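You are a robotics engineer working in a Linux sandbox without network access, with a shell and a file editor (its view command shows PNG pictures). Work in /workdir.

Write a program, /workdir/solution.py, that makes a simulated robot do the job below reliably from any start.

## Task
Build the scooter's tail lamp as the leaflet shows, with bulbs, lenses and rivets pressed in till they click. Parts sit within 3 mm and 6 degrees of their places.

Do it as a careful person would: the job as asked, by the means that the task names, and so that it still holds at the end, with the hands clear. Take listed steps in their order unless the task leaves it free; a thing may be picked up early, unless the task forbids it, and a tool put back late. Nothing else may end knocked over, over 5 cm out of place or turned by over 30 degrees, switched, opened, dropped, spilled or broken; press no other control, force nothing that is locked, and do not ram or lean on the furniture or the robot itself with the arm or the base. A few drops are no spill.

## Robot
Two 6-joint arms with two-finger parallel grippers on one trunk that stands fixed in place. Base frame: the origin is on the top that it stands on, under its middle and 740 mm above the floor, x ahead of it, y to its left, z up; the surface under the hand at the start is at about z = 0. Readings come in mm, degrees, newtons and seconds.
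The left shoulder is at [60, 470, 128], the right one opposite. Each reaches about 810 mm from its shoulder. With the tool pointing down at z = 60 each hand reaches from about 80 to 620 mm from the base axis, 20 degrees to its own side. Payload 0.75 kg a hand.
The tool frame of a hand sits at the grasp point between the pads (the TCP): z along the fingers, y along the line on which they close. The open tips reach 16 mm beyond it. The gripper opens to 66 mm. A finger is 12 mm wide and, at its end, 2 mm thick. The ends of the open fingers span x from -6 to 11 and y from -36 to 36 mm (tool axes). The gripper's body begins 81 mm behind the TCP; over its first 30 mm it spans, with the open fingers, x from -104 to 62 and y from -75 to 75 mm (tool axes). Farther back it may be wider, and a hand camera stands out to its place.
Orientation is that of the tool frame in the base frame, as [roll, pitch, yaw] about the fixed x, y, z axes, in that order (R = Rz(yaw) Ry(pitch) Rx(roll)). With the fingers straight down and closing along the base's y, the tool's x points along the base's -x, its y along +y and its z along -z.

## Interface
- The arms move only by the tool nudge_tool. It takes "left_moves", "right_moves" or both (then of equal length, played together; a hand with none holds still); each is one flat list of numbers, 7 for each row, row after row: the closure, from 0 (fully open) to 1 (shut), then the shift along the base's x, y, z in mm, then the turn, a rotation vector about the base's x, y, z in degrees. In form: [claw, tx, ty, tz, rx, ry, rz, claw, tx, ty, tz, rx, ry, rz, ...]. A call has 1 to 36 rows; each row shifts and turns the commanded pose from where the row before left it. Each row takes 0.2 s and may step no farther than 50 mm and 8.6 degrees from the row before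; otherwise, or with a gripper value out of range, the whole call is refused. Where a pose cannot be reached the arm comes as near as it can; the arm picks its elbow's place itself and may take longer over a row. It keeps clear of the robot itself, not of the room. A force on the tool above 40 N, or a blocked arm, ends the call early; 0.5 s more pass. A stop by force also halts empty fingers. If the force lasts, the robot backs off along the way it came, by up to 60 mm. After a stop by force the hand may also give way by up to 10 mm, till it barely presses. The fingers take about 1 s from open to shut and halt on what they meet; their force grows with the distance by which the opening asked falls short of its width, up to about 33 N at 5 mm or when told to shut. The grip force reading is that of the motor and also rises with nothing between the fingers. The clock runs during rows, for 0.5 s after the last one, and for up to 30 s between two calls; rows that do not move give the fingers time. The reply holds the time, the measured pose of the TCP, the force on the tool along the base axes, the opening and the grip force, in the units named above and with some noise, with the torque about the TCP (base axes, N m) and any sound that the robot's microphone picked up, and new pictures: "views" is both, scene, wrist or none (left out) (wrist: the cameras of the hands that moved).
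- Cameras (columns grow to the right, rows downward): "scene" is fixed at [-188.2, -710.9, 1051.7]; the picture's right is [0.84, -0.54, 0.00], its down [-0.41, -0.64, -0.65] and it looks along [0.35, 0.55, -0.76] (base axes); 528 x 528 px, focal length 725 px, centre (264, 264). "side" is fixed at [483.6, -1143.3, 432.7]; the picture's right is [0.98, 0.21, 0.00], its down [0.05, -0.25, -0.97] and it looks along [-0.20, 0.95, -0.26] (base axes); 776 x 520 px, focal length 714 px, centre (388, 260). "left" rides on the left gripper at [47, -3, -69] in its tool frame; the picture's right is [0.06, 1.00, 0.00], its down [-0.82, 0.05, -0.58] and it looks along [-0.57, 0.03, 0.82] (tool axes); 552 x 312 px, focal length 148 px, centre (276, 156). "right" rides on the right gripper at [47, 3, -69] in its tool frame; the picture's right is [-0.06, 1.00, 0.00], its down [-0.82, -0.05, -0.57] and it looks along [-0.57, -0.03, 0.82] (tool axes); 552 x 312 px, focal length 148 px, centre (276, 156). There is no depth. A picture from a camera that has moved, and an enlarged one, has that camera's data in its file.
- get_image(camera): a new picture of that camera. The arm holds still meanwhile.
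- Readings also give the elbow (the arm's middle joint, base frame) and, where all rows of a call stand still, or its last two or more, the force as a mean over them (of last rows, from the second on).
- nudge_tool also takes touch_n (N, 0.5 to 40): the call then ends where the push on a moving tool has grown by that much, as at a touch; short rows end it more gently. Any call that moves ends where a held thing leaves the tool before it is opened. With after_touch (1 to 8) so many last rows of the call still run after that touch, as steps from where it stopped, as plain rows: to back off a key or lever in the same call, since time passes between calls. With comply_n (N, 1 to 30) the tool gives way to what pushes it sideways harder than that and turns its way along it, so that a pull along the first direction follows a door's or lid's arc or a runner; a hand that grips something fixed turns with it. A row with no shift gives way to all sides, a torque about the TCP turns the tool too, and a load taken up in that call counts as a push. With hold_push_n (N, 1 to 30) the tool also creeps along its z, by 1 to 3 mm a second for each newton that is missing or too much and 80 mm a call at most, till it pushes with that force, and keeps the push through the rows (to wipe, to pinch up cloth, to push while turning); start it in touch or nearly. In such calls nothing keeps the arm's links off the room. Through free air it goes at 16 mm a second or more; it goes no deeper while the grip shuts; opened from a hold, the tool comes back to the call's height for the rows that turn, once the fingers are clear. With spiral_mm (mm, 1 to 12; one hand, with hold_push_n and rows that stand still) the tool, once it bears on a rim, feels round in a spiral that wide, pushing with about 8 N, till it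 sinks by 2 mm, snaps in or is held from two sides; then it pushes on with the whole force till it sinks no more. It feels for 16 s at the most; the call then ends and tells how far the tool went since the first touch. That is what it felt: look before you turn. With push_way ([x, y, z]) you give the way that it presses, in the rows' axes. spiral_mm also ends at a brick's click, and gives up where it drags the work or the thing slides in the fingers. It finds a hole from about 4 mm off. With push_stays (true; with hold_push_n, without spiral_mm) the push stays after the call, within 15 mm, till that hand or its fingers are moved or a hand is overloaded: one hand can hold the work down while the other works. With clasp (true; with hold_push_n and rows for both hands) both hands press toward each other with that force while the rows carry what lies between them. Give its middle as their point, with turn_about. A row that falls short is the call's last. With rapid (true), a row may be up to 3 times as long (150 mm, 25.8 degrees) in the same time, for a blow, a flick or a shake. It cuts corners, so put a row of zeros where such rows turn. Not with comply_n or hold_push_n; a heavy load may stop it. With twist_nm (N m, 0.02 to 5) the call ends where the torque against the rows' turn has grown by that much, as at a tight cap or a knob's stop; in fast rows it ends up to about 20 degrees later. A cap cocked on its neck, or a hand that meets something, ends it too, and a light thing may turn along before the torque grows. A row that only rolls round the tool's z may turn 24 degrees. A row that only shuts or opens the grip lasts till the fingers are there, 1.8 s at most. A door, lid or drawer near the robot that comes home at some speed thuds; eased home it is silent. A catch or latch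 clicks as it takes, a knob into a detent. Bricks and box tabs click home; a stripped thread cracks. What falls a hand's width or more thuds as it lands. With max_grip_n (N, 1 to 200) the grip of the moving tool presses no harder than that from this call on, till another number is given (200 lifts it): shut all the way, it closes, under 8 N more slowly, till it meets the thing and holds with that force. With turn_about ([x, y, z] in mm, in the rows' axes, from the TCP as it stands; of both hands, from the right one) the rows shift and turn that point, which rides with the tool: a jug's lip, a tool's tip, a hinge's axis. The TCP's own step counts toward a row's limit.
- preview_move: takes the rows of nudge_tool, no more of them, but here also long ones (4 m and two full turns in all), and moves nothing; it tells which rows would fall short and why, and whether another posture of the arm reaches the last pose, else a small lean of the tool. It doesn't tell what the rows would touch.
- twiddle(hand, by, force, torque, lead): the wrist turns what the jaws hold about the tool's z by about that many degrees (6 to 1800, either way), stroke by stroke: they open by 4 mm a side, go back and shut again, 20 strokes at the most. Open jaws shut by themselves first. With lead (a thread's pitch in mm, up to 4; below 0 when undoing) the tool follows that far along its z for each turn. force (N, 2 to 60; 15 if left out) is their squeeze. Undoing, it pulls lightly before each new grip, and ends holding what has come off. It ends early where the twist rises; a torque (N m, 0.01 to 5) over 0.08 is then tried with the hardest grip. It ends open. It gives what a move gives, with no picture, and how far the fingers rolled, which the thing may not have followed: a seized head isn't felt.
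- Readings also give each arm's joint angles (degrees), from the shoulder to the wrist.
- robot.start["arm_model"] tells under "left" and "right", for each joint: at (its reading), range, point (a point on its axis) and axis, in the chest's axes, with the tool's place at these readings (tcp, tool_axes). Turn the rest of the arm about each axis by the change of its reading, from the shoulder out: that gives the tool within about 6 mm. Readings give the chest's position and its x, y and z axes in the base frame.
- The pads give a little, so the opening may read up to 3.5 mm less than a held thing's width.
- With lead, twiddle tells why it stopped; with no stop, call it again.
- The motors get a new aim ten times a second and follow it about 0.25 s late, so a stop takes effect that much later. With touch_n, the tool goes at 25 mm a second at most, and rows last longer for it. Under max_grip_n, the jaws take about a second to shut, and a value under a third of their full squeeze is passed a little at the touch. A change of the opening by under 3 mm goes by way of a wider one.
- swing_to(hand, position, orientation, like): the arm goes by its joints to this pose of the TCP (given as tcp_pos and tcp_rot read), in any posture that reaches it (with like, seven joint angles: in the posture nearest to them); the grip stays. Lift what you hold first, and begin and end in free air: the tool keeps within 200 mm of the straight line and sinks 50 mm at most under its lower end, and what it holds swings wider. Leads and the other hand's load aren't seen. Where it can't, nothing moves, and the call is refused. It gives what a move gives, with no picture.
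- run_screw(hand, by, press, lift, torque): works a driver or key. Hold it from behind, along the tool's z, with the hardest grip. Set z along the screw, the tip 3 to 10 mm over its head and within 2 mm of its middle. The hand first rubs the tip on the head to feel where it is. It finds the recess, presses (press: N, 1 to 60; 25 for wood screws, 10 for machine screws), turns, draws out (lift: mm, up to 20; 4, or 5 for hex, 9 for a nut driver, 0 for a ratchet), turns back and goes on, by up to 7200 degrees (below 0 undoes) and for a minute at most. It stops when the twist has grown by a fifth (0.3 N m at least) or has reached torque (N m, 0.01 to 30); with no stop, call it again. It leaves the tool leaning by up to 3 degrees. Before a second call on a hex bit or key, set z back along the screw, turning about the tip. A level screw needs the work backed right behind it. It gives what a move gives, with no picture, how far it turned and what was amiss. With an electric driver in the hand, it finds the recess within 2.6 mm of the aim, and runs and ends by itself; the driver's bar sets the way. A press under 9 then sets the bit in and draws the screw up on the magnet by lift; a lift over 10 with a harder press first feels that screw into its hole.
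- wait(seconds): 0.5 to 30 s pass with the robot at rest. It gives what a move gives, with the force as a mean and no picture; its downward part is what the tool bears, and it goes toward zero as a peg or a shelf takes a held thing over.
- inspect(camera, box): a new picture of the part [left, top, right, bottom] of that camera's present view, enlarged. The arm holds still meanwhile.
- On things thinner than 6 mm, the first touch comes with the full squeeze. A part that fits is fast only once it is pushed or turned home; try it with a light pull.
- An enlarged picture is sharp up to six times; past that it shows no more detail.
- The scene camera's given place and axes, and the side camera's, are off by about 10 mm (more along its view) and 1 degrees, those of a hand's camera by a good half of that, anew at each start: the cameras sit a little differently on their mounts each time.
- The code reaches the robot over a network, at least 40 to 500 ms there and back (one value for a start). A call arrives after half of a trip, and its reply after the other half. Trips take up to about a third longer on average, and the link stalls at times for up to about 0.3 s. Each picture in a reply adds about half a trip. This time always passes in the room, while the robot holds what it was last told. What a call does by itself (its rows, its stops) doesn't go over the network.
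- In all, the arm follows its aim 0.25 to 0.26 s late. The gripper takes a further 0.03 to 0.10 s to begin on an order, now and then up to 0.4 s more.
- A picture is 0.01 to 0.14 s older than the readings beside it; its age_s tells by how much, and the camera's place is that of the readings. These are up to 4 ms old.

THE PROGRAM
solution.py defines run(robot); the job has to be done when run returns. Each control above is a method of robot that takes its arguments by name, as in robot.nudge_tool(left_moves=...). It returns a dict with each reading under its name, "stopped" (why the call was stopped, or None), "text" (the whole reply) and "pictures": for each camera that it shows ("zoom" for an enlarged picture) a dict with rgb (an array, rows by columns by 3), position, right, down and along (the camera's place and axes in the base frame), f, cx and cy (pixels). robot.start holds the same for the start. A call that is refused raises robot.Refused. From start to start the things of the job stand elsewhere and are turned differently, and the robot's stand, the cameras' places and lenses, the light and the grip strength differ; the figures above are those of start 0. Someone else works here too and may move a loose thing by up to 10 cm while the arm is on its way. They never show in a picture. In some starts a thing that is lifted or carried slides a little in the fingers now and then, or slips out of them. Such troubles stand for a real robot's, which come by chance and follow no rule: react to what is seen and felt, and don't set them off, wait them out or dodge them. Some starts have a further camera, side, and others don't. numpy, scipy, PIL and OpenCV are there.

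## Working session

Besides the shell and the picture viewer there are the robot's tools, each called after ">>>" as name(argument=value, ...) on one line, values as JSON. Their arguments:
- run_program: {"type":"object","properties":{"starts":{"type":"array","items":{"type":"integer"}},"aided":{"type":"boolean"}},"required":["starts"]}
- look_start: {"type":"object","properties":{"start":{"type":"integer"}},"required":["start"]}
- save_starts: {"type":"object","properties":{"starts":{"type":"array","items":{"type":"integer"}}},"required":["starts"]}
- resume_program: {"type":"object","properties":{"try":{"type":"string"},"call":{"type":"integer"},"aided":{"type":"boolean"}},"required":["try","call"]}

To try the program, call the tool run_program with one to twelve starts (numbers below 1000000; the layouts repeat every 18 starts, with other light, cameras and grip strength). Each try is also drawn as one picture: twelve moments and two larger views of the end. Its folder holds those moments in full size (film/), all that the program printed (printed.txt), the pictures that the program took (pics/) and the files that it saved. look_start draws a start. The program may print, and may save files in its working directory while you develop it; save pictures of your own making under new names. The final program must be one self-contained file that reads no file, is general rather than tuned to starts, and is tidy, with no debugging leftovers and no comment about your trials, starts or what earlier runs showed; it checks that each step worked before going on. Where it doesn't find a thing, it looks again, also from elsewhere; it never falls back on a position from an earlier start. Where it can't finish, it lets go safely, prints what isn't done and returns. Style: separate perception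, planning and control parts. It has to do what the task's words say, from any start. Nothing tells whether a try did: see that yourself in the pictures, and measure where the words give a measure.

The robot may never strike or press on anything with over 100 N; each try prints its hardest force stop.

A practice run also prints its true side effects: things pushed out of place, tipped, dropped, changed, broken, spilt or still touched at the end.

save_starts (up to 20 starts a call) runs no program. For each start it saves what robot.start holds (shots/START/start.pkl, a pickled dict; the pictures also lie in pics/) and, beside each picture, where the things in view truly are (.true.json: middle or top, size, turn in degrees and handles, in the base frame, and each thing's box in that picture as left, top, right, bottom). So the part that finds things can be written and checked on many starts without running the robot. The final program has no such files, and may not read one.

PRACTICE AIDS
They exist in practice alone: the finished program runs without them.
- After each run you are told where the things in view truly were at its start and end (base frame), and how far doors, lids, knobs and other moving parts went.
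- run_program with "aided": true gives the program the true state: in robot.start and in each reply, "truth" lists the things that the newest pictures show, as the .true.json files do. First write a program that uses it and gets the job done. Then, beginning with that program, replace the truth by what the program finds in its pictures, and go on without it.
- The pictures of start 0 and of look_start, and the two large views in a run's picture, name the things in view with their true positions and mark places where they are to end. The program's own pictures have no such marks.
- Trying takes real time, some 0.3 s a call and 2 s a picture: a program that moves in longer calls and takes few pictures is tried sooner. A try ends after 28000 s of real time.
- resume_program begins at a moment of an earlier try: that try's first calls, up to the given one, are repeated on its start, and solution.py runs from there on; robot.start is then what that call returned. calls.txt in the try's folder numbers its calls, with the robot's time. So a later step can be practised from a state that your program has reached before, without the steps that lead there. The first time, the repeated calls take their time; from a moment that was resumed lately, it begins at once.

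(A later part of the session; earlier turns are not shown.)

>>> run_program(starts=[44,47,49,50,52,53,57,69])

```text
start 44: the program ran to its end; ended at 1764 s after 826 calls; force stops 0; side effects: none; picture: runs/017_start44/film.png
truly, at the start (base frame, mm): long reflector middle [175.0, 111.0, 10.0], turned -132.0 degrees; round reflector middle [244.0, 225.0, 10.0], turned -149.0 degrees; round reflector middle [324.0, 180.0, 10.0], turned 100.0 degrees; black lamp surround middle [492.0, -58.0, 7.0], turned -96.0 degrees; clear stop bulb middle [426.0, -335.0, 21.0], turned 86.0 degrees; clear stop bulb middle [132.0, -72.0, 21.0], turned 50.0 degrees; orange indicator bulb middle [397.0, -184.0, 19.0], turned -177.0 degrees; orange indicator bulb middle [185.0, -119.0, 19.0], turned 5.0 degrees; red lens middle [329.0, 76.0, 24.0], turned 33.0 degrees; orange lens middle [392.0, 211.0, 24.0], turned -119.0 degrees; orange lens middle [494.0, 146.0, 24.0], turned -2.0 degrees; push rivet middle [345.0, -129.0, 12.0], turned -31.0 degrees; push rivet middle [84.0, -209.0, 12.0], turned 100.0 degrees; bulb board middle [303.0, -255.0, 10.0], turned -90.0 degrees; large lapped valve middle [274.0, -405.0, 40.0], turned -90.0 degrees; hollow dowel middle [225.0, -405.0, 18.0], turned -90.0 degrees
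truly, at the end (base frame, mm): long reflector middle [263.0, -40.0, 44.0], turned -90.0 degrees; round reflector middle [263.0, 35.0, 44.0], turned -150.0 degrees; round reflector middle [263.0, -116.0, 44.0], turned 54.0 degrees; black lamp surround middle [263.0, -39.0, 41.0], turned -90.0 degrees; clear stop bulb middle [263.0, -20.0, 57.0], turned 90.0 degrees; clear stop bulb middle [263.0, -60.0, 57.0], turned 91.0 degrees; orange indicator bulb middle [263.0, -116.0, 55.0], turned -90.0 degrees; red lens middle [263.0, -40.0, 58.0], turned 90.0 degrees; orange lens middle [263.0, 36.0, 58.0], turned -138.0 degrees; orange lens middle [263.0, -116.0, 58.0], turned -48.0 degrees; push rivet middle [438.0, -165.0, 12.0], turned 177.0 degrees; push rivet middle [263.0, -157.0, 37.0], turned 99.0 degrees; large lapped valve middle [274.0, -405.0, 40.0], turned -90.0 degrees; small lapped valve middle [274.0, -465.0, 40.0], turned -90.0 degrees; piston box middle [275.0, 460.0, 25.0], turned -86.0 degrees; valve block middle [249.0, -435.0, 16.0], turned -90.0 degrees
truly, parts that move: brown carton back top flap turns from 90 (shut) to 0 (open) degrees: 0 at the start, 0 to 0 on the way, 0 at the end
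rivet: it is not where it was
rivet: there is no way to take it
rivet: there is no way to take it
rivet: there is no way to take it
rivet: there is no way to take it
rivet: there is no way to take it
rivet: it is not where it was
rivet: there is no way to take it
rivet: there is no way to take it
rivet: there is no way to take it
rivet: there is no way to take it
Cannot finish: a rivet will not go in
Not done: rivet not fitted

start 47: the program ran to its end; ended at 744 s after 356 calls; force stops 0; side effects: none; picture: runs/017_start47/film.png
truly, at the start (base frame, mm): long reflector middle [173.0, 50.0, 10.0], turned 0.0 degrees; round reflector middle [310.0, 105.0, 10.0], turned 13.0 degrees; round reflector middle [256.0, 238.0, 10.0], turned 115.0 degrees; black lamp surround middle [475.0, -10.0, 7.0], turned -94.0 degrees; clear stop bulb middle [140.0, -65.0, 21.0], turned -19.0 degrees; clear stop bulb middle [380.0, -190.0, 21.0], turned 34.0 degrees; orange indicator bulb middle [401.0, -34.0, 19.0], turned 36.0 degrees; orange indicator bulb middle [490.0, -198.0, 19.0], turned 139.0 degrees; red lens middle [522.0, -269.0, 24.0], turned 169.0 degrees; orange lens middle [388.0, -105.0, 24.0], turned 73.0 degrees; orange lens middle [327.0, 312.0, 24.0], turned 18.0 degrees; push rivet middle [363.0, 14.0, 12.0], turned -49.0 degrees; push rivet middle [181.0, -161.0, 12.0], turned -45.0 degrees; bulb board middle [303.0, -255.0, 10.0], turned -90.0 degrees; large lapped valve middle [274.0, -405.0, 40.0], turned -90.0 degrees; tail lamp leaflet middle [639.0, 2.0, 133.0], turned -87.0 degrees
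truly, at the end (base frame, mm): long reflector middle [263.0, -40.0, 44.0], turned -90.0 degrees; round reflector middle [263.0, 35.0, 44.0], turned 59.0 degrees; round reflector middle [263.0, -116.0, 44.0], turned 112.0 degrees; black lamp surround middle [264.0, -40.0, 41.0], turned -90.0 degrees; clear stop bulb middle [263.0, -60.0, 57.0], turned -90.0 degrees; orange indicator bulb middle [263.0, 36.0, 55.0], turned 90.0 degrees; orange indicator bulb middle [263.0, -116.0, 55.0], turned 90.0 degrees; red lens middle [263.0, -40.0, 58.0], turned -90.0 degrees; orange lens middle [263.0, 36.0, 58.0], turned 104.0 degrees; orange lens middle [263.0, -116.0, 58.0], turned -46.0 degrees; push rivet middle [263.0, 77.0, 37.0], turned -79.0 degrees; push rivet middle [263.0, -157.0, 37.0], turned -31.0 degrees; large lapped valve middle [274.0, -405.0, 40.0], turned -90.0 degrees; small lapped valve middle [274.0, -465.0, 40.0], turned -90.0 degrees; piston box middle [275.0, 460.0, 25.0], turned -86.0 degrees; valve block middle [249.0, -435.0, 16.0], turned -90.0 degrees
round reflector: it is not where it was
The tail lamp is built.

start 49: the program ran to its end; ended at 672 s after 314 calls; force stops 0; side effects: none; picture: runs/017_start49/film.png
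truly, at the start (base frame, mm): long reflector middle [358.0, -67.0, 10.0], turned -34.0 degrees; round reflector middle [195.0, 54.0, 10.0], turned -68.0 degrees; round reflector middle [284.0, 264.0, 10.0], turned 93.0 degrees; black lamp surround middle [470.0, -22.0, 7.0], turned -95.0 degrees; clear stop bulb middle [153.0, -96.0, 21.0], turned -38.0 degrees; clear stop bulb middle [417.0, -321.0, 21.0], turned 17.0 degrees; orange indicator bulb middle [458.0, -323.0, 19.0], turned -13.0 degrees; orange indicator bulb middle [425.0, -208.0, 19.0], turned -30.0 degrees; red lens middle [366.0, 113.0, 24.0], turned 101.0 degrees; orange lens middle [131.0, 155.0, 24.0], turned 175.0 degrees; orange lens middle [195.0, 237.0, 24.0], turned -84.0 degrees; push rivet middle [223.0, -160.0, 12.0], turned -39.0 degrees; push rivet middle [270.0, 140.0, 12.0], turned -9.0 degrees; bulb board middle [304.0, -255.0, 10.0], turned -90.0 degrees; large lapped valve middle [274.0, -405.0, 40.0], turned -90.0 degrees; hollow dowel middle [225.0, -405.0, 18.0], turned -90.0 degrees
truly, at the end (base frame, mm): long reflector middle [263.0, -40.0, 44.0], turned 90.0 degrees; round reflector middle [263.0, -116.0, 44.0], turned -143.0 degrees; round reflector middle [263.0, 37.0, 44.0], turned 79.0 degrees; black lamp surround middle [263.0, -40.0, 41.0], turned -90.0 degrees; clear stop bulb middle [263.0, -60.0, 57.0], turned -90.0 degrees; clear stop bulb middle [263.0, -20.0, 57.0], turned 90.0 degrees; orange indicator bulb middle [263.0, -116.0, 55.0], turned 90.0 degrees; orange indicator bulb middle [263.0, 36.0, 55.0], turned 89.0 degrees; red lens middle [263.0, -40.0, 58.0], turned 90.0 degrees; orange lens middle [263.0, 36.0, 58.0], turned -170.0 degrees;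 orange lens middle [263.0, -116.0, 58.0], turned -64.0 degrees; push rivet middle [263.0, -157.0, 37.0], turned 21.0 degrees; push rivet middle [263.0, 77.0, 37.0], turned -38.0 degrees; large lapped valve middle [274.0, -405.0, 40.0], turned -90.0 degrees; small lapped valve middle [274.0, -465.0, 40.0], turned -90.0 degrees; piston box middle [275.0, 460.0, 25.0], turned -86.0 degrees
truly, parts that move: brown carton right top flap turns from 90 (shut) to 0 (open) degrees: -0 at the start, -0 to -0 on the way, -0 at the end
The tail lamp is built.

start 50: the program ran to its end; ended at 646 s after 303 calls; force stops 0; side effects: none; picture: runs/017_start50/film.png
truly, at the start (base frame, mm): long reflector middle [346.0, -23.0, 10.0], turned -90.0 degrees; round reflector middle [416.0, 249.0, 10.0], turned 66.0 degrees; round reflector middle [177.0, -33.0, 10.0], turned -80.0 degrees; black lamp surround middle [494.0, 27.0, 7.0], turned -94.0 degrees; clear stop bulb middle [368.0, 102.0, 21.0], turned 112.0 degrees; clear stop bulb middle [411.0, -272.0, 21.0], turned -179.0 degrees; orange indicator bulb middle [389.0, -128.0, 19.0], turned -101.0 degrees; orange indicator bulb middle [147.0, -120.0, 19.0], turned 83.0 degrees; red lens middle [330.0, 207.0, 24.0], turned 115.0 degrees; orange lens middle [214.0, 112.0, 24.0], turned -114.0 degrees; orange lens middle [244.0, 296.0, 24.0], turned -8.0 degrees; push rivet middle [171.0, -334.0, 12.0], turned -135.0 degrees; push rivet middle [432.0, -145.0, 12.0], turned -63.0 degrees; bulb board middle [303.0, -255.0, 10.0], turned -90.0 degrees; large lapped valve middle [274.0, -405.0, 40.0], turned -90.0 degrees; red rubber seal middle [380.0, -433.0, 14.0], turned -90.0 degrees
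truly, at the end (base frame, mm): long reflector middle [263.0, -40.0, 44.0], turned -90.0 degrees; round reflector middle [263.0, 37.0, 44.0], turned 38.0 degrees; round reflector middle [263.0, -115.0, 44.0], turned -35.0 degrees; black lamp surround middle [263.0, -40.0, 41.0], turned -90.0 degrees; clear stop bulb middle [263.0, -60.0, 57.0], turned 90.0 degrees; clear stop bulb middle [263.0, -20.0, 57.0], turned -90.0 degrees; orange indicator bulb middle [263.0, 36.0, 55.0], turned -90.0 degrees; orange indicator bulb middle [263.0, -116.0, 55.0], turned 91.0 degrees; red lens middle [263.0, -40.0, 58.0], turned 90.0 degrees; orange lens middle [263.0, 36.0, 58.0], turned -115.0 degrees; orange lens middle [263.0, -116.0, 58.0], turned -66.0 degrees; push rivet middle [263.0, -157.0, 37.0], turned 89.0 degrees; push rivet middle [263.0, 77.0, 37.0], turned -17.0 degrees; large lapped valve middle [274.0, -405.0, 40.0], turned -90.0 degrees; small lapped valve middle [274.0, -465.0, 40.0], turned -90.0 degrees; piston box middle [275.0, 460.0, 25.0], turned -86.0 degrees
truly, parts that move: brown carton back top flap turns from 90 (shut) to 0 (open) degrees: 0 at the start, 0 to 0 on the way, 0 at the end
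The tail lamp is built.

start 52: the program ran to its end; ended at 828 s after 391 calls; force stops 0; side effects: none; picture: runs/017_start52/film.png
truly, at the start (base frame, mm): long reflector middle [340.0, -71.0, 10.0], turned -4.0 degrees; round reflector middle [326.0, 260.0, 10.0], turned -18.0 degrees; round reflector middle [129.0, -11.0, 10.0], turned 139.0 degrees; black lamp surround middle [461.0, -195.0, 7.0], turned 96.0 degrees; clear stop bulb middle [142.0, -81.0, 21.0], turned 60.0 degrees; clear stop bulb middle [172.0, -142.0, 21.0], turned -49.0 degrees; orange indicator bulb middle [104.0, -182.0, 19.0], turned 95.0 degrees; orange indicator bulb middle [129.0, -290.0, 19.0], turned 84.0 degrees; red lens middle [426.0, 197.0, 24.0], turned 10.0 degrees; orange lens middle [183.0, 242.0, 24.0], turned 155.0 degrees; orange lens middle [412.0, 109.0, 24.0], turned 91.0 degrees; push rivet middle [188.0, -228.0, 12.0], turned 81.0 degrees; push rivet middle [229.0, -150.0, 12.0], turned 42.0 degrees; bulb board middle [303.0, -255.0, 10.0], turned -90.0 degrees; large lapped valve middle [274.0, -405.0, 40.0], turned -90.0 degrees; red rubber seal middle [380.0, -433.0, 14.0], turned -90.0 degrees
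truly, at the end (base frame, mm): long reflector middle [263.0, -40.0, 44.0], turned 90.0 degrees; round reflector middle [263.0, 35.0, 44.0], turned -31.0 degrees; round reflector middle [264.0, -116.0, 44.0], turned -160.0 degrees; black lamp surround middle [263.0, -40.0, 41.0], turned 90.0 degrees; clear stop bulb middle [263.0, -60.0, 57.0], turned 90.0 degrees; clear stop bulb middle [263.0, -20.0, 57.0], turned -90.0 degrees; orange indicator bulb middle [263.0, 36.0, 55.0], turned 91.0 degrees; orange indicator bulb middle [263.0, -116.0, 55.0], turned 90.0 degrees; red lens middle [254.0, -39.0, 75.0], turned -86.0 degrees; orange lens middle [263.0, 36.0, 58.0], turned -174.0 degrees; orange lens middle [263.0, -116.0, 58.0], turned 61.0 degrees; push rivet middle [263.0, 77.0, 37.0], turned 111.0 degrees; push rivet middle [263.0, -157.0, 37.0], turned 118.0 degrees; large lapped valve middle [274.0, -405.0, 40.0], turned -90.0 degrees; small lapped valve middle [274.0, -465.0, 40.0], turned -90.0 degrees; piston box middle [275.0, 460.0, 25.0], turned -86.0 degrees
truly, parts that move: brown carton right top flap turns from 90 (shut) to 0 (open) degrees: -0 at the start, -0 to -0 on the way, -0 at the end
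red lens: it is not where it was
Cannot finish: no red lens is to be seen
Not done: red lens not fitted

start 53: the program ran to its end; ended at 720 s after 306 calls; force stops 0; side effects: none; picture: runs/017_start53/film.png
truly, at the start (base frame, mm): long reflector middle [305.0, 158.0, 10.0], turned -170.0 degrees; round reflector middle [328.0, -51.0, 10.0], turned 54.0 degrees; round reflector middle [147.0, 161.0, 10.0], turned 62.0 degrees; black lamp surround middle [463.0, 1.0, 7.0], turned -95.0 degrees; clear stop bulb middle [179.0, -81.0, 21.0], turned -40.0 degrees; clear stop bulb middle [205.0, -169.0, 21.0], turned -114.0 degrees; orange indicator bulb middle [336.0, -170.0, 19.0], turned 7.0 degrees; orange indicator bulb middle [462.0, -252.0, 19.0], turned -130.0 degrees; red lens middle [352.0, 53.0, 24.0], turned -150.0 degrees; orange lens middle [478.0, 221.0, 24.0], turned -45.0 degrees; orange lens middle [284.0, 250.0, 24.0], turned 82.0 degrees; push rivet middle [390.0, -31.0, 12.0], turned 101.0 degrees; push rivet middle [217.0, -234.0, 12.0], turned -18.0 degrees; bulb board middle [303.0, -255.0, 10.0], turned -90.0 degrees; large lapped valve middle [274.0, -405.0, 40.0], turned -90.0 degrees; tail lamp leaflet middle [630.0, -50.0, 133.0], turned -86.0 degrees
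truly, at the end (base frame, mm): long reflector middle [263.0, -40.0, 44.0], turned 90.0 degrees; round reflector middle [263.0, -116.0, 44.0], turned 114.0 degrees; round reflector middle [263.0, 36.0, 44.0], turned 77.0 degrees; black lamp surround middle [263.0, -40.0, 41.0], turned -90.0 degrees; clear stop bulb middle [263.0, -20.0, 57.0], turned -90.0 degrees; clear stop bulb middle [263.0, -60.0, 57.0], turned -91.0 degrees; orange indicator bulb middle [263.0, 36.0, 55.0], turned 90.0 degrees; orange indicator bulb middle [263.0, -116.0, 55.0], turned -90.0 degrees; red lens middle [263.0, -40.0, 58.0], turned -90.0 degrees; orange lens middle [263.0, 36.0, 58.0], turned -74.0 degrees; orange lens middle [263.0, -116.0, 58.0], turned 82.0 degrees; push rivet middle [263.0, 77.0, 37.0], turned 71.0 degrees; push rivet middle [263.0, -157.0, 37.0], turned 12.0 degrees; large lapped valve middle [274.0, -405.0, 40.0], turned -90.0 degrees; small lapped valve middle [274.0, -465.0, 40.0], turned -90.0 degrees; piston box middle [275.0, 460.0, 25.0], turned -86.0 degrees
truly, parts that move: brown carton right top flap turns from 90 (shut) to 0 (open) degrees: -0 at the start, -0 to -0 on the way, -0 at the end
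The tail lamp is built.

start 57: the program ran to its end; ended at 649 s after 288 calls; force stops 0; side effects: none; picture: runs/017_start57/film.png
truly, at the start (base frame, mm): long reflector middle [137.0, 37.0, 10.0], turned 3.0 degrees; round reflector middle [82.0, 102.0, 10.0], turned 162.0 degrees; round reflector middle [329.0, -100.0, 10.0], turned 33.0 degrees; black lamp surround middle [465.0, -40.0, 7.0], turned -90.0 degrees; clear stop bulb middle [423.0, -273.0, 21.0], turned -53.0 degrees; clear stop bulb middle [119.0, -57.0, 21.0], turned 83.0 degrees; orange indicator bulb middle [290.0, -346.0, 19.0], turned -34.0 degrees; orange indicator bulb middle [115.0, -123.0, 19.0], turned 24.0 degrees; red lens middle [357.0, 165.0, 24.0], turned 159.0 degrees; orange lens middle [143.0, 200.0, 24.0], turned -163.0 degrees; orange lens middle [360.0, 18.0, 24.0], turned -10.0 degrees; push rivet middle [389.0, -178.0, 12.0], turned 139.0 degrees; push rivet middle [366.0, -48.0, 12.0], turned 28.0 degrees; bulb board middle [303.0, -255.0, 10.0], turned -90.0 degrees; large lapped valve middle [274.0, -405.0, 40.0], turned -90.0 degrees; small lapped valve middle [274.0, -465.0, 40.0], turned -90.0 degrees
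truly, at the end (base frame, mm): long reflector middle [263.0, -40.0, 44.0], turned 90.0 degrees; round reflector middle [263.0, -115.0, 44.0], turned 162.0 degrees; round reflector middle [263.0, 37.0, 44.0], turned 108.0 degrees; black lamp surround middle [263.0, -40.0, 41.0], turned -90.0 degrees; clear stop bulb middle [263.0, -60.0, 57.0], turned -90.0 degrees; clear stop bulb middle [263.0, -20.0, 57.0], turned 90.0 degrees; orange indicator bulb middle [263.0, -116.0, 55.0], turned -90.0 degrees; orange indicator bulb middle [263.0, 36.0, 55.0], turned -90.0 degrees; red lens middle [263.0, -40.0, 58.0], turned 90.0 degrees; orange lens middle [263.0, 36.0, 58.0], turned -118.0 degrees; orange lens middle [263.0, -116.0, 58.0], turned -10.0 degrees; push rivet middle [263.0, -157.0, 37.0], turned -176.0 degrees; push rivet middle [263.0, 77.0, 37.0], turned -2.0 degrees; large lapped valve middle [274.0, -405.0, 40.0], turned -90.0 degrees; small lapped valve middle [274.0, -465.0, 40.0], turned -90.0 degrees; valve block middle [249.0, -435.0, 16.0], turned -90.0 degrees
truly, parts that move: brown carton right top flap turns from 90 (shut) to 0 (open) degrees: -0 at the start, -0 to -0 on the way, -0 at the end
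The tail lamp is built.

start 69: the program ran to its end; ended at 724 s after 296 calls; force stops 0; side effects: none; picture: runs/017_start69/film.png
truly, at the start (base frame, mm): long reflector middle [150.0, -29.0, 10.0], turned -36.0 degrees; round reflector middle [160.0, 105.0, 10.0], turned 145.0 degrees; round reflector middle [302.0, 167.0, 10.0], turned 19.0 degrees; black lamp surround middle [443.0, -66.0, 7.0], turned 98.0 degrees; clear stop bulb middle [288.0, -170.0, 21.0], turned -161.0 degrees; clear stop bulb middle [65.0, -334.0, 21.0], turned 144.0 degrees; orange indicator bulb middle [358.0, -160.0, 19.0], turned -118.0 degrees; orange indicator bulb middle [191.0, -215.0, 19.0], turned -111.0 degrees; red lens middle [334.0, 64.0, 24.0], turned -100.0 degrees; orange lens middle [467.0, 130.0, 24.0], turned 9.0 degrees; orange lens middle [579.0, 174.0, 24.0], turned 107.0 degrees; push rivet middle [471.0, -342.0, 12.0], turned 73.0 degrees; push rivet middle [144.0, -130.0, 12.0], turned -180.0 degrees; bulb board middle [304.0, -255.0, 10.0], turned -90.0 degrees; large lapped valve middle [274.0, -405.0, 40.0], turned -90.0 degrees; hollow dowel middle [225.0, -405.0, 18.0], turned -90.0 degrees
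truly, at the end (base frame, mm): long reflector middle [263.0, -40.0, 44.0], turned -90.0 degrees; round reflector middle [263.0, -117.0, 44.0], turned 131.0 degrees; round reflector middle [263.0, 37.0, 44.0], turned 3.0 degrees; black lamp surround middle [263.0, -40.0, 41.0], turned 90.0 degrees; clear stop bulb middle [263.0, -20.0, 57.0], turned -90.0 degrees; clear stop bulb middle [263.0, -60.0, 57.0], turned 90.0 degrees; orange indicator bulb middle [263.0, 36.0, 55.0], turned -86.0 degrees; orange indicator bulb middle [263.0, -116.0, 55.0], turned -90.0 degrees; red lens middle [263.0, -40.0, 58.0], turned -90.0 degrees; orange lens middle [263.0, 36.0, 58.0], turned -6.0 degrees; orange lens middle [263.0, -116.0, 58.0], turned 47.0 degrees; push rivet middle [263.0, -157.0, 37.0], turned 163.0 degrees; push rivet middle [263.0, 77.0, 37.0], turned 165.0 degrees; large lapped valve middle [274.0, -405.0, 40.0], turned -90.0 degrees; small lapped valve middle [274.0, -465.0, 40.0], turned -90.0 degrees; piston box middle [275.0, 460.0, 25.0], turned -86.0 degrees
truly, parts that move: brown carton back top flap turns from 90 (shut) to 0 (open) degrees: 0 at the start, 0 to 0 on the way, 0 at the end
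The tail lamp is built.
```

```bash
cd /workdir && wc -l src/*.py && cat src/g_job.py
```

```text
  172 src/a_head.py
  327 src/b_shapes.py
  150 src/c_control.py
  294 src/d_vision.py
  270 src/e_find.py
  260 src/f_plan.py
  399 src/g_job.py
 1872 total
# =============================================================================
# The job
# =============================================================================

class Setback(Exception):
    """A step has not worked and may be tried again."""


class GiveUp(Exception):
    """The job cannot be finished."""


@dataclass
class Load:
    """A part in a hand."""
    arm: Arm
    part: Part
    held: np.ndarray      # its pose in the tool's frame
    width: float

    @property
    def frame(self):
        return self.arm.tool @ self.held

    @property
    def gripped(self):
        return self.width - 5 < self.arm.width < self.width + 2.5 and self.arm.width > 1

    def tool_for(self, frame, lift=0.0):
        return shifted(frame, lift * UP) @ inverse(self.held)


class Job:
    # Distance, yaw, lean and roll of the left hand for its looks at the housing; the right one mirrors them.
    HOUSING_LOOKS = ((260, 0, 5, -12), (200, -30, 15, 0), (220, -60, 12, 0), (200, -125, 5, 12),
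                     (190, -180, 10, 15), (150, -10, 28, 0), (200, 45, 0, -10), (290, 0, 5, -35),
                     (140, 0, 0, -5), (180, 0, -22, -15))
    SURVEY = np.array([(510, -260), (370, -260), (230, -260), (90, -260), (90, 0), (230, 0), (370, 0), (510, 0),
                       (90, 260), (230, 260), (370, 260), (510, 260), (510, 80)], float)

    def __init__(self, robot):
        self.robot = robot
        self.arms = [Arm(robot, side) for side in ("left", "right")]
        self.cameras = {arm: HandCamera(robot, arm) for arm in self.arms}
        self.bench = None
        self.working = None       # the arm that is out over the bench
        self.load = None
        self.last_seen = {}       # for a kind of part that has gone missing
        self.decoys = []          # sightings that a close look did not bear out
        self.unclicked = []

    def run(self):
        self.calibrate()
        self.survey()
        for _ in range(3):
            for kind in ORDER:
                self.fit_all(kind)
            if self.check_lamp():
                break

    def undone(self):
        """What is left of the job, in words."""
        left = [f"{kind.name} not fitted" for kind in ORDER
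                for _ in (self.bench.free_places(kind) if self.bench else kind.places)]
        return left + [f"{part.kind.name} in place, but no click heard" for part in self.unclicked]

    # ---- moving about -------------------------------------------------------

    @staticmethod
    def parking(arm):
        return pose((280, 430 * arm.sign, 230), hand_rotation(0))

    def use(self, arm):
        """One arm at a time is out over the bench."""
        if self.working is not arm:
            self.park()
        self.working = arm

    def travel(self, arm, goal, opening=None):
        """Take a hand to a pose, over whatever is in the way."""
        self.use(arm)
        if opening:
            arm.ask_opening(opening)
        points, load = HAND.points(max(arm.width, opening or 0)), self.load
        if load:
            points = np.vstack([points, carry(load.held, load.part.kind.shape.bulk)])
        first, second, goal = plan_route(self.bench, arm, goal, points, load and load.part)
        arm.move(first, first, second, second, goal, step=25.0 if load else 40.0)

    def park(self):
        if self.working:
            self.travel(self.working, self.parking(self.working), Arm.OPENING)
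            self.working = None

    def rise(self, arm, height=CLEAR_HEIGHT):
        """Go straight up, gently at first."""
        points = HAND.points(arm.width)
        if self.load:
            points = np.vstack([points, carry(self.load.held, self.load.part.kind.shape.cloud)])
        start = arm.tool
        lift = max(5.0, raised(start, points, height)[2, 3] - start[2, 3])
        lifts = [step for step in (1.5, 4, 8, 14, 22, 32, 44, 58) if step < lift - 2] + [lift]
        arm.follow([arm.links.solve(shifted(start, step * UP)) for step in lifts])

    # ---- looking ------------------------------------------------------------

    def calibrate(self):
        """Look at the housing from many sides, to learn its pose and each arm's errors."""
        calibration = Calibration(list(self.cameras.values()))
        for arm in self.arms:
            arm.renew_command()
            arm.move(self.parking(arm))
        for arm, camera in self.cameras.items():
            spots = sorted(self.SURVEY + (40, 0), key=lambda spot: norm(spot - self.SURVEY.mean(0)))
            if calibration.housing is not None:
                spots.insert(0, calibration.housing[:2, 3])
            if not any(self.sight_housing(calibration, camera, spot, self.HOUSING_LOOKS[0]) for spot in spots):
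                raise GiveUp("the housing is nowhere to be seen")
            for look in self.HOUSING_LOOKS[1:]:
                self.sight_housing(calibration, camera, calibration.housing[:2, 3], look)
            arm.move(self.parking(arm))
            if calibration.count(camera) < 5:
                raise GiveUp("the housing cannot be seen well enough")
        self.bench = Bench(calibration.housing, self.arms)

    def sight_housing(self, calibration, camera, spot, look):
        arm, (distance, yaw, lean, roll) = camera.arm, look
        tool = camera.watching(np.r_[spot, Housing.RIM], distance, hand_rotation(yaw * arm.sign, lean, roll * arm.sign))
        if arm.links.margin(tool) < 0:
            return False
        camera.note_given_place(arm.move(tool, views="wrist"))
        if calibration.count(camera):
            view = camera.look(carry(calibration.housing, HOUSING.corners), 25 if calibration.count(camera) < 2 else 6)
        else:
            view = camera.look_wide(1.5)
        fit = find_housing(view, calibration.housing)
        if fit.support > 0.7:
            calibration.add(camera, view, fit)
        return fit.support > 0.7

    def look_down(self, spots, yaw=0.0):
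        """Pictures of these spots of the bench, each by the arm that has the better view."""
        views = []
        for spot in np.clip(spots, (60, -340), (520, 340)):
            plans = [(*plan_view(self.bench, camera, spot, yaw=yaw), arm) for arm, camera in self.cameras.items()]
            tool, _, arm = min(plans, key=lambda plan: plan[1] + 8 * (plan[2] is not self.working))
            if tool is not None:
                self.travel(arm, tool, Arm.OPENING)
                views.append(self.cameras[arm].look_wide(2.5))
        return views

    def survey(self):
        views = self.look_down(self.SURVEY)
        self.bench.leaflets = find_leaflets(views)
        self.bench.parts += find_parts(views, self.bench.area, self.bench.bodies(), self.bench.missing())

    def search(self, kind):
        """Look for a part, first round where it was last seen, then farther afield, then from other angles."""
        rounds = [(self.SURVEY, 0), (self.SURVEY + (-60, 110), 25), (self.SURVEY + (60, -110), -25)]
        if kind in self.last_seen:
            spot = self.last_seen[kind][:2]
            rounds.insert(0, (spot + [(-60, 0), (60, 0)], 0))
            rounds.insert(1, (spot + [(-150, -90), (150, -90), (150, 90), (-150, 90)], 0))
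        for spots, yaw in rounds:
            views = self.look_down(spots, yaw)
            self.bench.parts = [part for part in self.bench.parts
                                if part.place is not None or not has_gone(part, views, self.bench.bodies(part))]
            decoys = [body for part in self.decoys for body in part.bodies
                      if not yaw and sum(norm(part.centre - other.centre) < 15 for other in self.decoys) > 1]
            self.bench.parts += find_parts(views, self.bench.area, self.bench.bodies() + decoys,
                                           self.bench.missing(), (0, 90, 180))
            if self.bench.loose(kind):
                return
        raise GiveUp(f"no {kind.name} is to be seen")

    def lose(self, part):
        self.bench.parts.remove(part)
        self.last_seen[part.kind] = part.centre

    def look_in_hand(self, blade_known=True):
        load = self.load
        view = self.cameras[load.arm].look(carry(load.frame, load.part.kind.shape.cloud), 7)
        held = locate_in_hand(load.part.kind, view, load.held, blade_known)
        if held is not None:
            load.held = held
        elif not load.gripped:
            raise Setback(f"the {load.part.kind.name} is no longer in the hand")

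    def check_seated(self, arm, parts):
        """Look whether parts sit where they should; those that do not count as loose again."""
        view = self.cameras[arm].look(np.vstack([part.cloud for part in parts]), 8)
        for part in parts:
            if not sits_at(part, view, self.bench.bodies(part)):
                part.place = None
        return all(part.place is not None for part in parts)

    def check_lamp(self):
        """A last look at the parts that show from outside."""
        arm = self.working or self.arms[0]
        self.travel(arm, plan_view(self.bench, self.cameras[arm], self.bench.housing[:2, 3], 290.0)[0], Arm.OPENING)
        return self.check_seated(arm, [part for part in self.bench.parts if part.kind in ORDER[-4:]])

    # ---- fitting parts ------------------------------------------------------

    def fit_all(self, kind):
        for _ in range(len(kind.places) + 10):
            if not self.bench.free_places(kind):
                return
            try:
                self.recover()
                self.fit_one(kind)
            except (Setback, Stopped) as trouble:
                print(f"{kind.name}: {trouble}")
        if self.bench.free_places(kind):
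            raise GiveUp(f"a {kind.name} will not go in")

    def fit_one(self, kind):
        if not self.bench.loose(kind):
            self.search(kind)
        part, place = choose_part(self.bench, self.arms, kind)
        places = [place] + [other for other in self.bench.free_places(kind)
                            if kind.handed and other != place and other not in part.refused]
        grasp, direct = self.approach(part, [self.bench.seat(kind, place) for place in places])
        lying = tilt_of(part.frame) > 45
        self.take(part, grasp)
        self.rise(grasp.arm, max(CLEAR_HEIGHT, part.foot + kind.shape.size[2]))
        if lying:
            self.look_in_hand(blade_known=False)
        if not direct:
            self.put_down(grasp.goal)
            return
        for place in places * 2:
            clicked = self.insert(self.bench.seat(kind, place))
            if clicked or not kind.clicks:
                break
            part.refused.append(place)
        self.let_go()
        part.frame, part.place = self.bench.seat(kind, place), place
        if not self.check_seated(grasp.arm, [part]):
            raise Setback("it does not sit as it should")
        if kind.clicks and not clicked:
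            self.unclicked.append(part)

    def choose_grasp(self, part, seats):
        """A grasp, and whether it leads straight to the first seat. It serves the other seats too if it can."""
        grasps = grasps_of(self.bench, self.arms, part)
        while True:
            direct = plan_grasp(self.bench, part, grasps, seats) or plan_grasp(self.bench, part, grasps, seats[:1])
            grasp = direct or plan_shift(self.bench, self.arms, part, grasps, seats[0])
            if not grasp:
                self.lose(part)
                self.decoys.append(part)
                raise Setback("there is no way to take it")
            self.use(grasp.arm)
            tool = part.frame @ grasp.hold
            if not self.bench.nearness_to_robot(carry(tool, HAND.span)) or grasp.arm.reaches(tool):
                return grasp, direct is not None
            grasps = [other for other in grasps
                      if other.arm is not grasp.arm or norm(difference(other.hold, grasp.hold)[3:]) > 12]

    def approach(self, part, seats):
        """Hover over a part and see just where it is. Gives what choose_grasp gives."""
        view = None
        for looks_left in (3, 2, 1, 0):
            looker = self.working
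            grasp, direct = self.choose_grasp(part, seats)
            top = 120.0 if self.bench.trespass(part.cloud) else max(CLEAR_HEIGHT, part.top + 18)
            hover = raised(part.frame @ grasp.hold, HAND.points(grasp.opening), top)
            step = difference(view.tool, hover) if view and looker is grasp.arm else np.full(6, np.inf)
            if norm(step[:3]) < 25 and norm(step[3:]) < 35:
                break
            self.travel(grasp.arm, hover, max(grasp.opening, 45))
            if looks_left:
                view = self.cameras[grasp.arm].look(part.cloud, 11)
                frame = locate(part, view, self.bench.bodies(part), self.bench.level)
                if frame is None:
                    self.lose(part)
                    self.decoys.append(part)
                    raise Setback("it is not where it was")
                part.frame = frame
        return grasp, direct

    def take(self, part, grasp):
        arm, tool = grasp.arm, part.frame @ grasp.hold
        above = raised(tool, HAND.points(grasp.opening), max(CLEAR_HEIGHT, part.top + 8))
        arm.ask_opening(grasp.opening)
        arm.move(above, above, above, tool, step=10.0)
        part.tried.append(tool)
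        if not arm.settle(tool, Hand.PAD, 2.2):
            raise Setback("the fingers do not get down beside it")
        arm.set_opening(0)
        held = inverse(arm.tool) @ part.frame
        middle = carry(held, carry(grasp.hold, Hand.PAD))
        self.load = Load(arm, part, shifted(held, (0, -middle[1], 0)), grasp.width)
        if not self.load.gripped:
            raise Setback("the fingers have not closed on it")
        part.tried.pop()
        if part.foot < 6:
            self.bench.levels.append(part.foot)

    def insert(self, seat):
        """Bring the held part over its seat and press it home. Tells whether it clicked."""
        load = self.load
        arm, kind = load.arm, load.part.kind
        depth = kind.mouth - kind.seat
        under = [other.top for other in self.bench.parts if other.place is not None
                 and norm((other.frame - seat)[:2, 3]) < kind.shape.size[0] / 2 + 20]
        hover = max([CLEAR_HEIGHT] + [top + 8 for top in under]) - kind.seat

        def height():
            return (load.frame - seat)[2, 3]

        def aim():
            goal = plan_put(self.bench, arm, load.part, load.held, seat, load.width, True)
            if goal is None:
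                raise Setback("it lies badly in the hand")
            return goal

        for miss in ((0, 0), (0, 0), (1.2, 0), (-1.2, 0), (0, 1.2), (0, -1.2)):
            self.travel(arm, load.tool_for(aim(), hover))
            self.look_in_hand()
            goal = shifted(aim(), (*miss, 0))
            if norm(difference(arm.tool, load.tool_for(goal, hover))[3:]) > 8:
                self.travel(arm, load.tool_for(goal, hover))
            arm.move(load.tool_for(goal, hover - 3), load.tool_for(goal, depth + 2.5), step=8.0)
            arm.settle(load.tool_for(goal, depth + 2.5), load.held[:3, 3], 1.4)
            arm.sounds.clear()
            arm.move(load.tool_for(goal, depth - 5), step=1.5)
            if height() < depth - 2.5:
                arm.move(load.tool_for(goal), step=3.0)
                if height() < 4 and self.press_home(goal) and height() < 2.5:
                    return arm.clicked
            self.rise(arm, kind.seat + hover)
        raise Setback("it does not find its seat")

    def press_home(self, goal):
        """Press the held part down, harder till it clicks, and ease off again."""
        load = self.load
        arm, foot = load.arm, load.held[:3, 3]
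        for force in (5.0, 10.0, 15.0) if load.part.kind.clicks else (2.0,):
            arm.press(load.tool_for(goal, min(0.0, (load.frame - goal)[2, 3] - 1)), foot, force / 2, force, force, force)
            if arm.clicked:
                break
        arm.press(arm.tool, foot, force / 2, 0.0, 0.0)
        return load.gripped

    def put_down(self, spot):
        """Stand or lay the held part on the bench."""
        load = self.load
        self.travel(load.arm, load.tool_for(spot, 25))
        self.look_in_hand()
        load.arm.move(load.tool_for(spot, 20), load.tool_for(spot, 4), step=6.0)
        load.arm.move(load.tool_for(spot, -2), step=1.0)
        load.arm.press(load.arm.tool, Hand.PAD, 0.0, 0.0)
        load.part.frame = spot
        self.let_go()

    def let_go(self):
        load, self.load = self.load, None
        top = carry(load.frame, load.part.kind.shape.cloud)[:, 2].max()
        load.arm.set_opening(load.width + 6)
        self.rise(load.arm, max(CLEAR_HEIGHT, top + 18))

    def recover(self):
        """After a setback: get the hand empty and clear, and its command known."""
        arm, load = self.working, self.load
        if not arm:
            return
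        if load and not load.gripped:
            load.part.frame = load.frame
            self.lose(load.part)
            self.let_go()
        if carry(arm.tool, HAND.points(arm.width))[:, 2].min() < CLEAR_HEIGHT - 5 or not arm.command_known:
            self.rise(arm, 90.0)
        if not arm.command_known:
            arm.renew_command()
        if self.load:
            tip = 0 if tilt_of(load.frame) < 45 else 90
            spots = (plan_put(self.bench, arm, load.part, load.held, spot, load.width, False)
                     for spot in free_spots(self.bench, load.part, tip))
            spot = next((spot for spot in spots if spot is not None), None)
            if spot is None:
                raise GiveUp(f"there is no room to put the {load.part.kind.name} down")
            self.put_down(spot)


def run(robot):
    job = Job(robot)
    try:
        job.run()
    except (GiveUp, Stopped, robot.Refused) as reason:
        print(f"Cannot finish: {reason}")
    try:
        job.recover()
        job.park()
    except (GiveUp, Setback, Stopped, robot.Refused) as reason:
        print(f"Cannot clear the hands: {reason}")
    undone = job.undone()
    print("Not done: " + "; ".join(undone) if undone else "The tail lamp is built.")
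```

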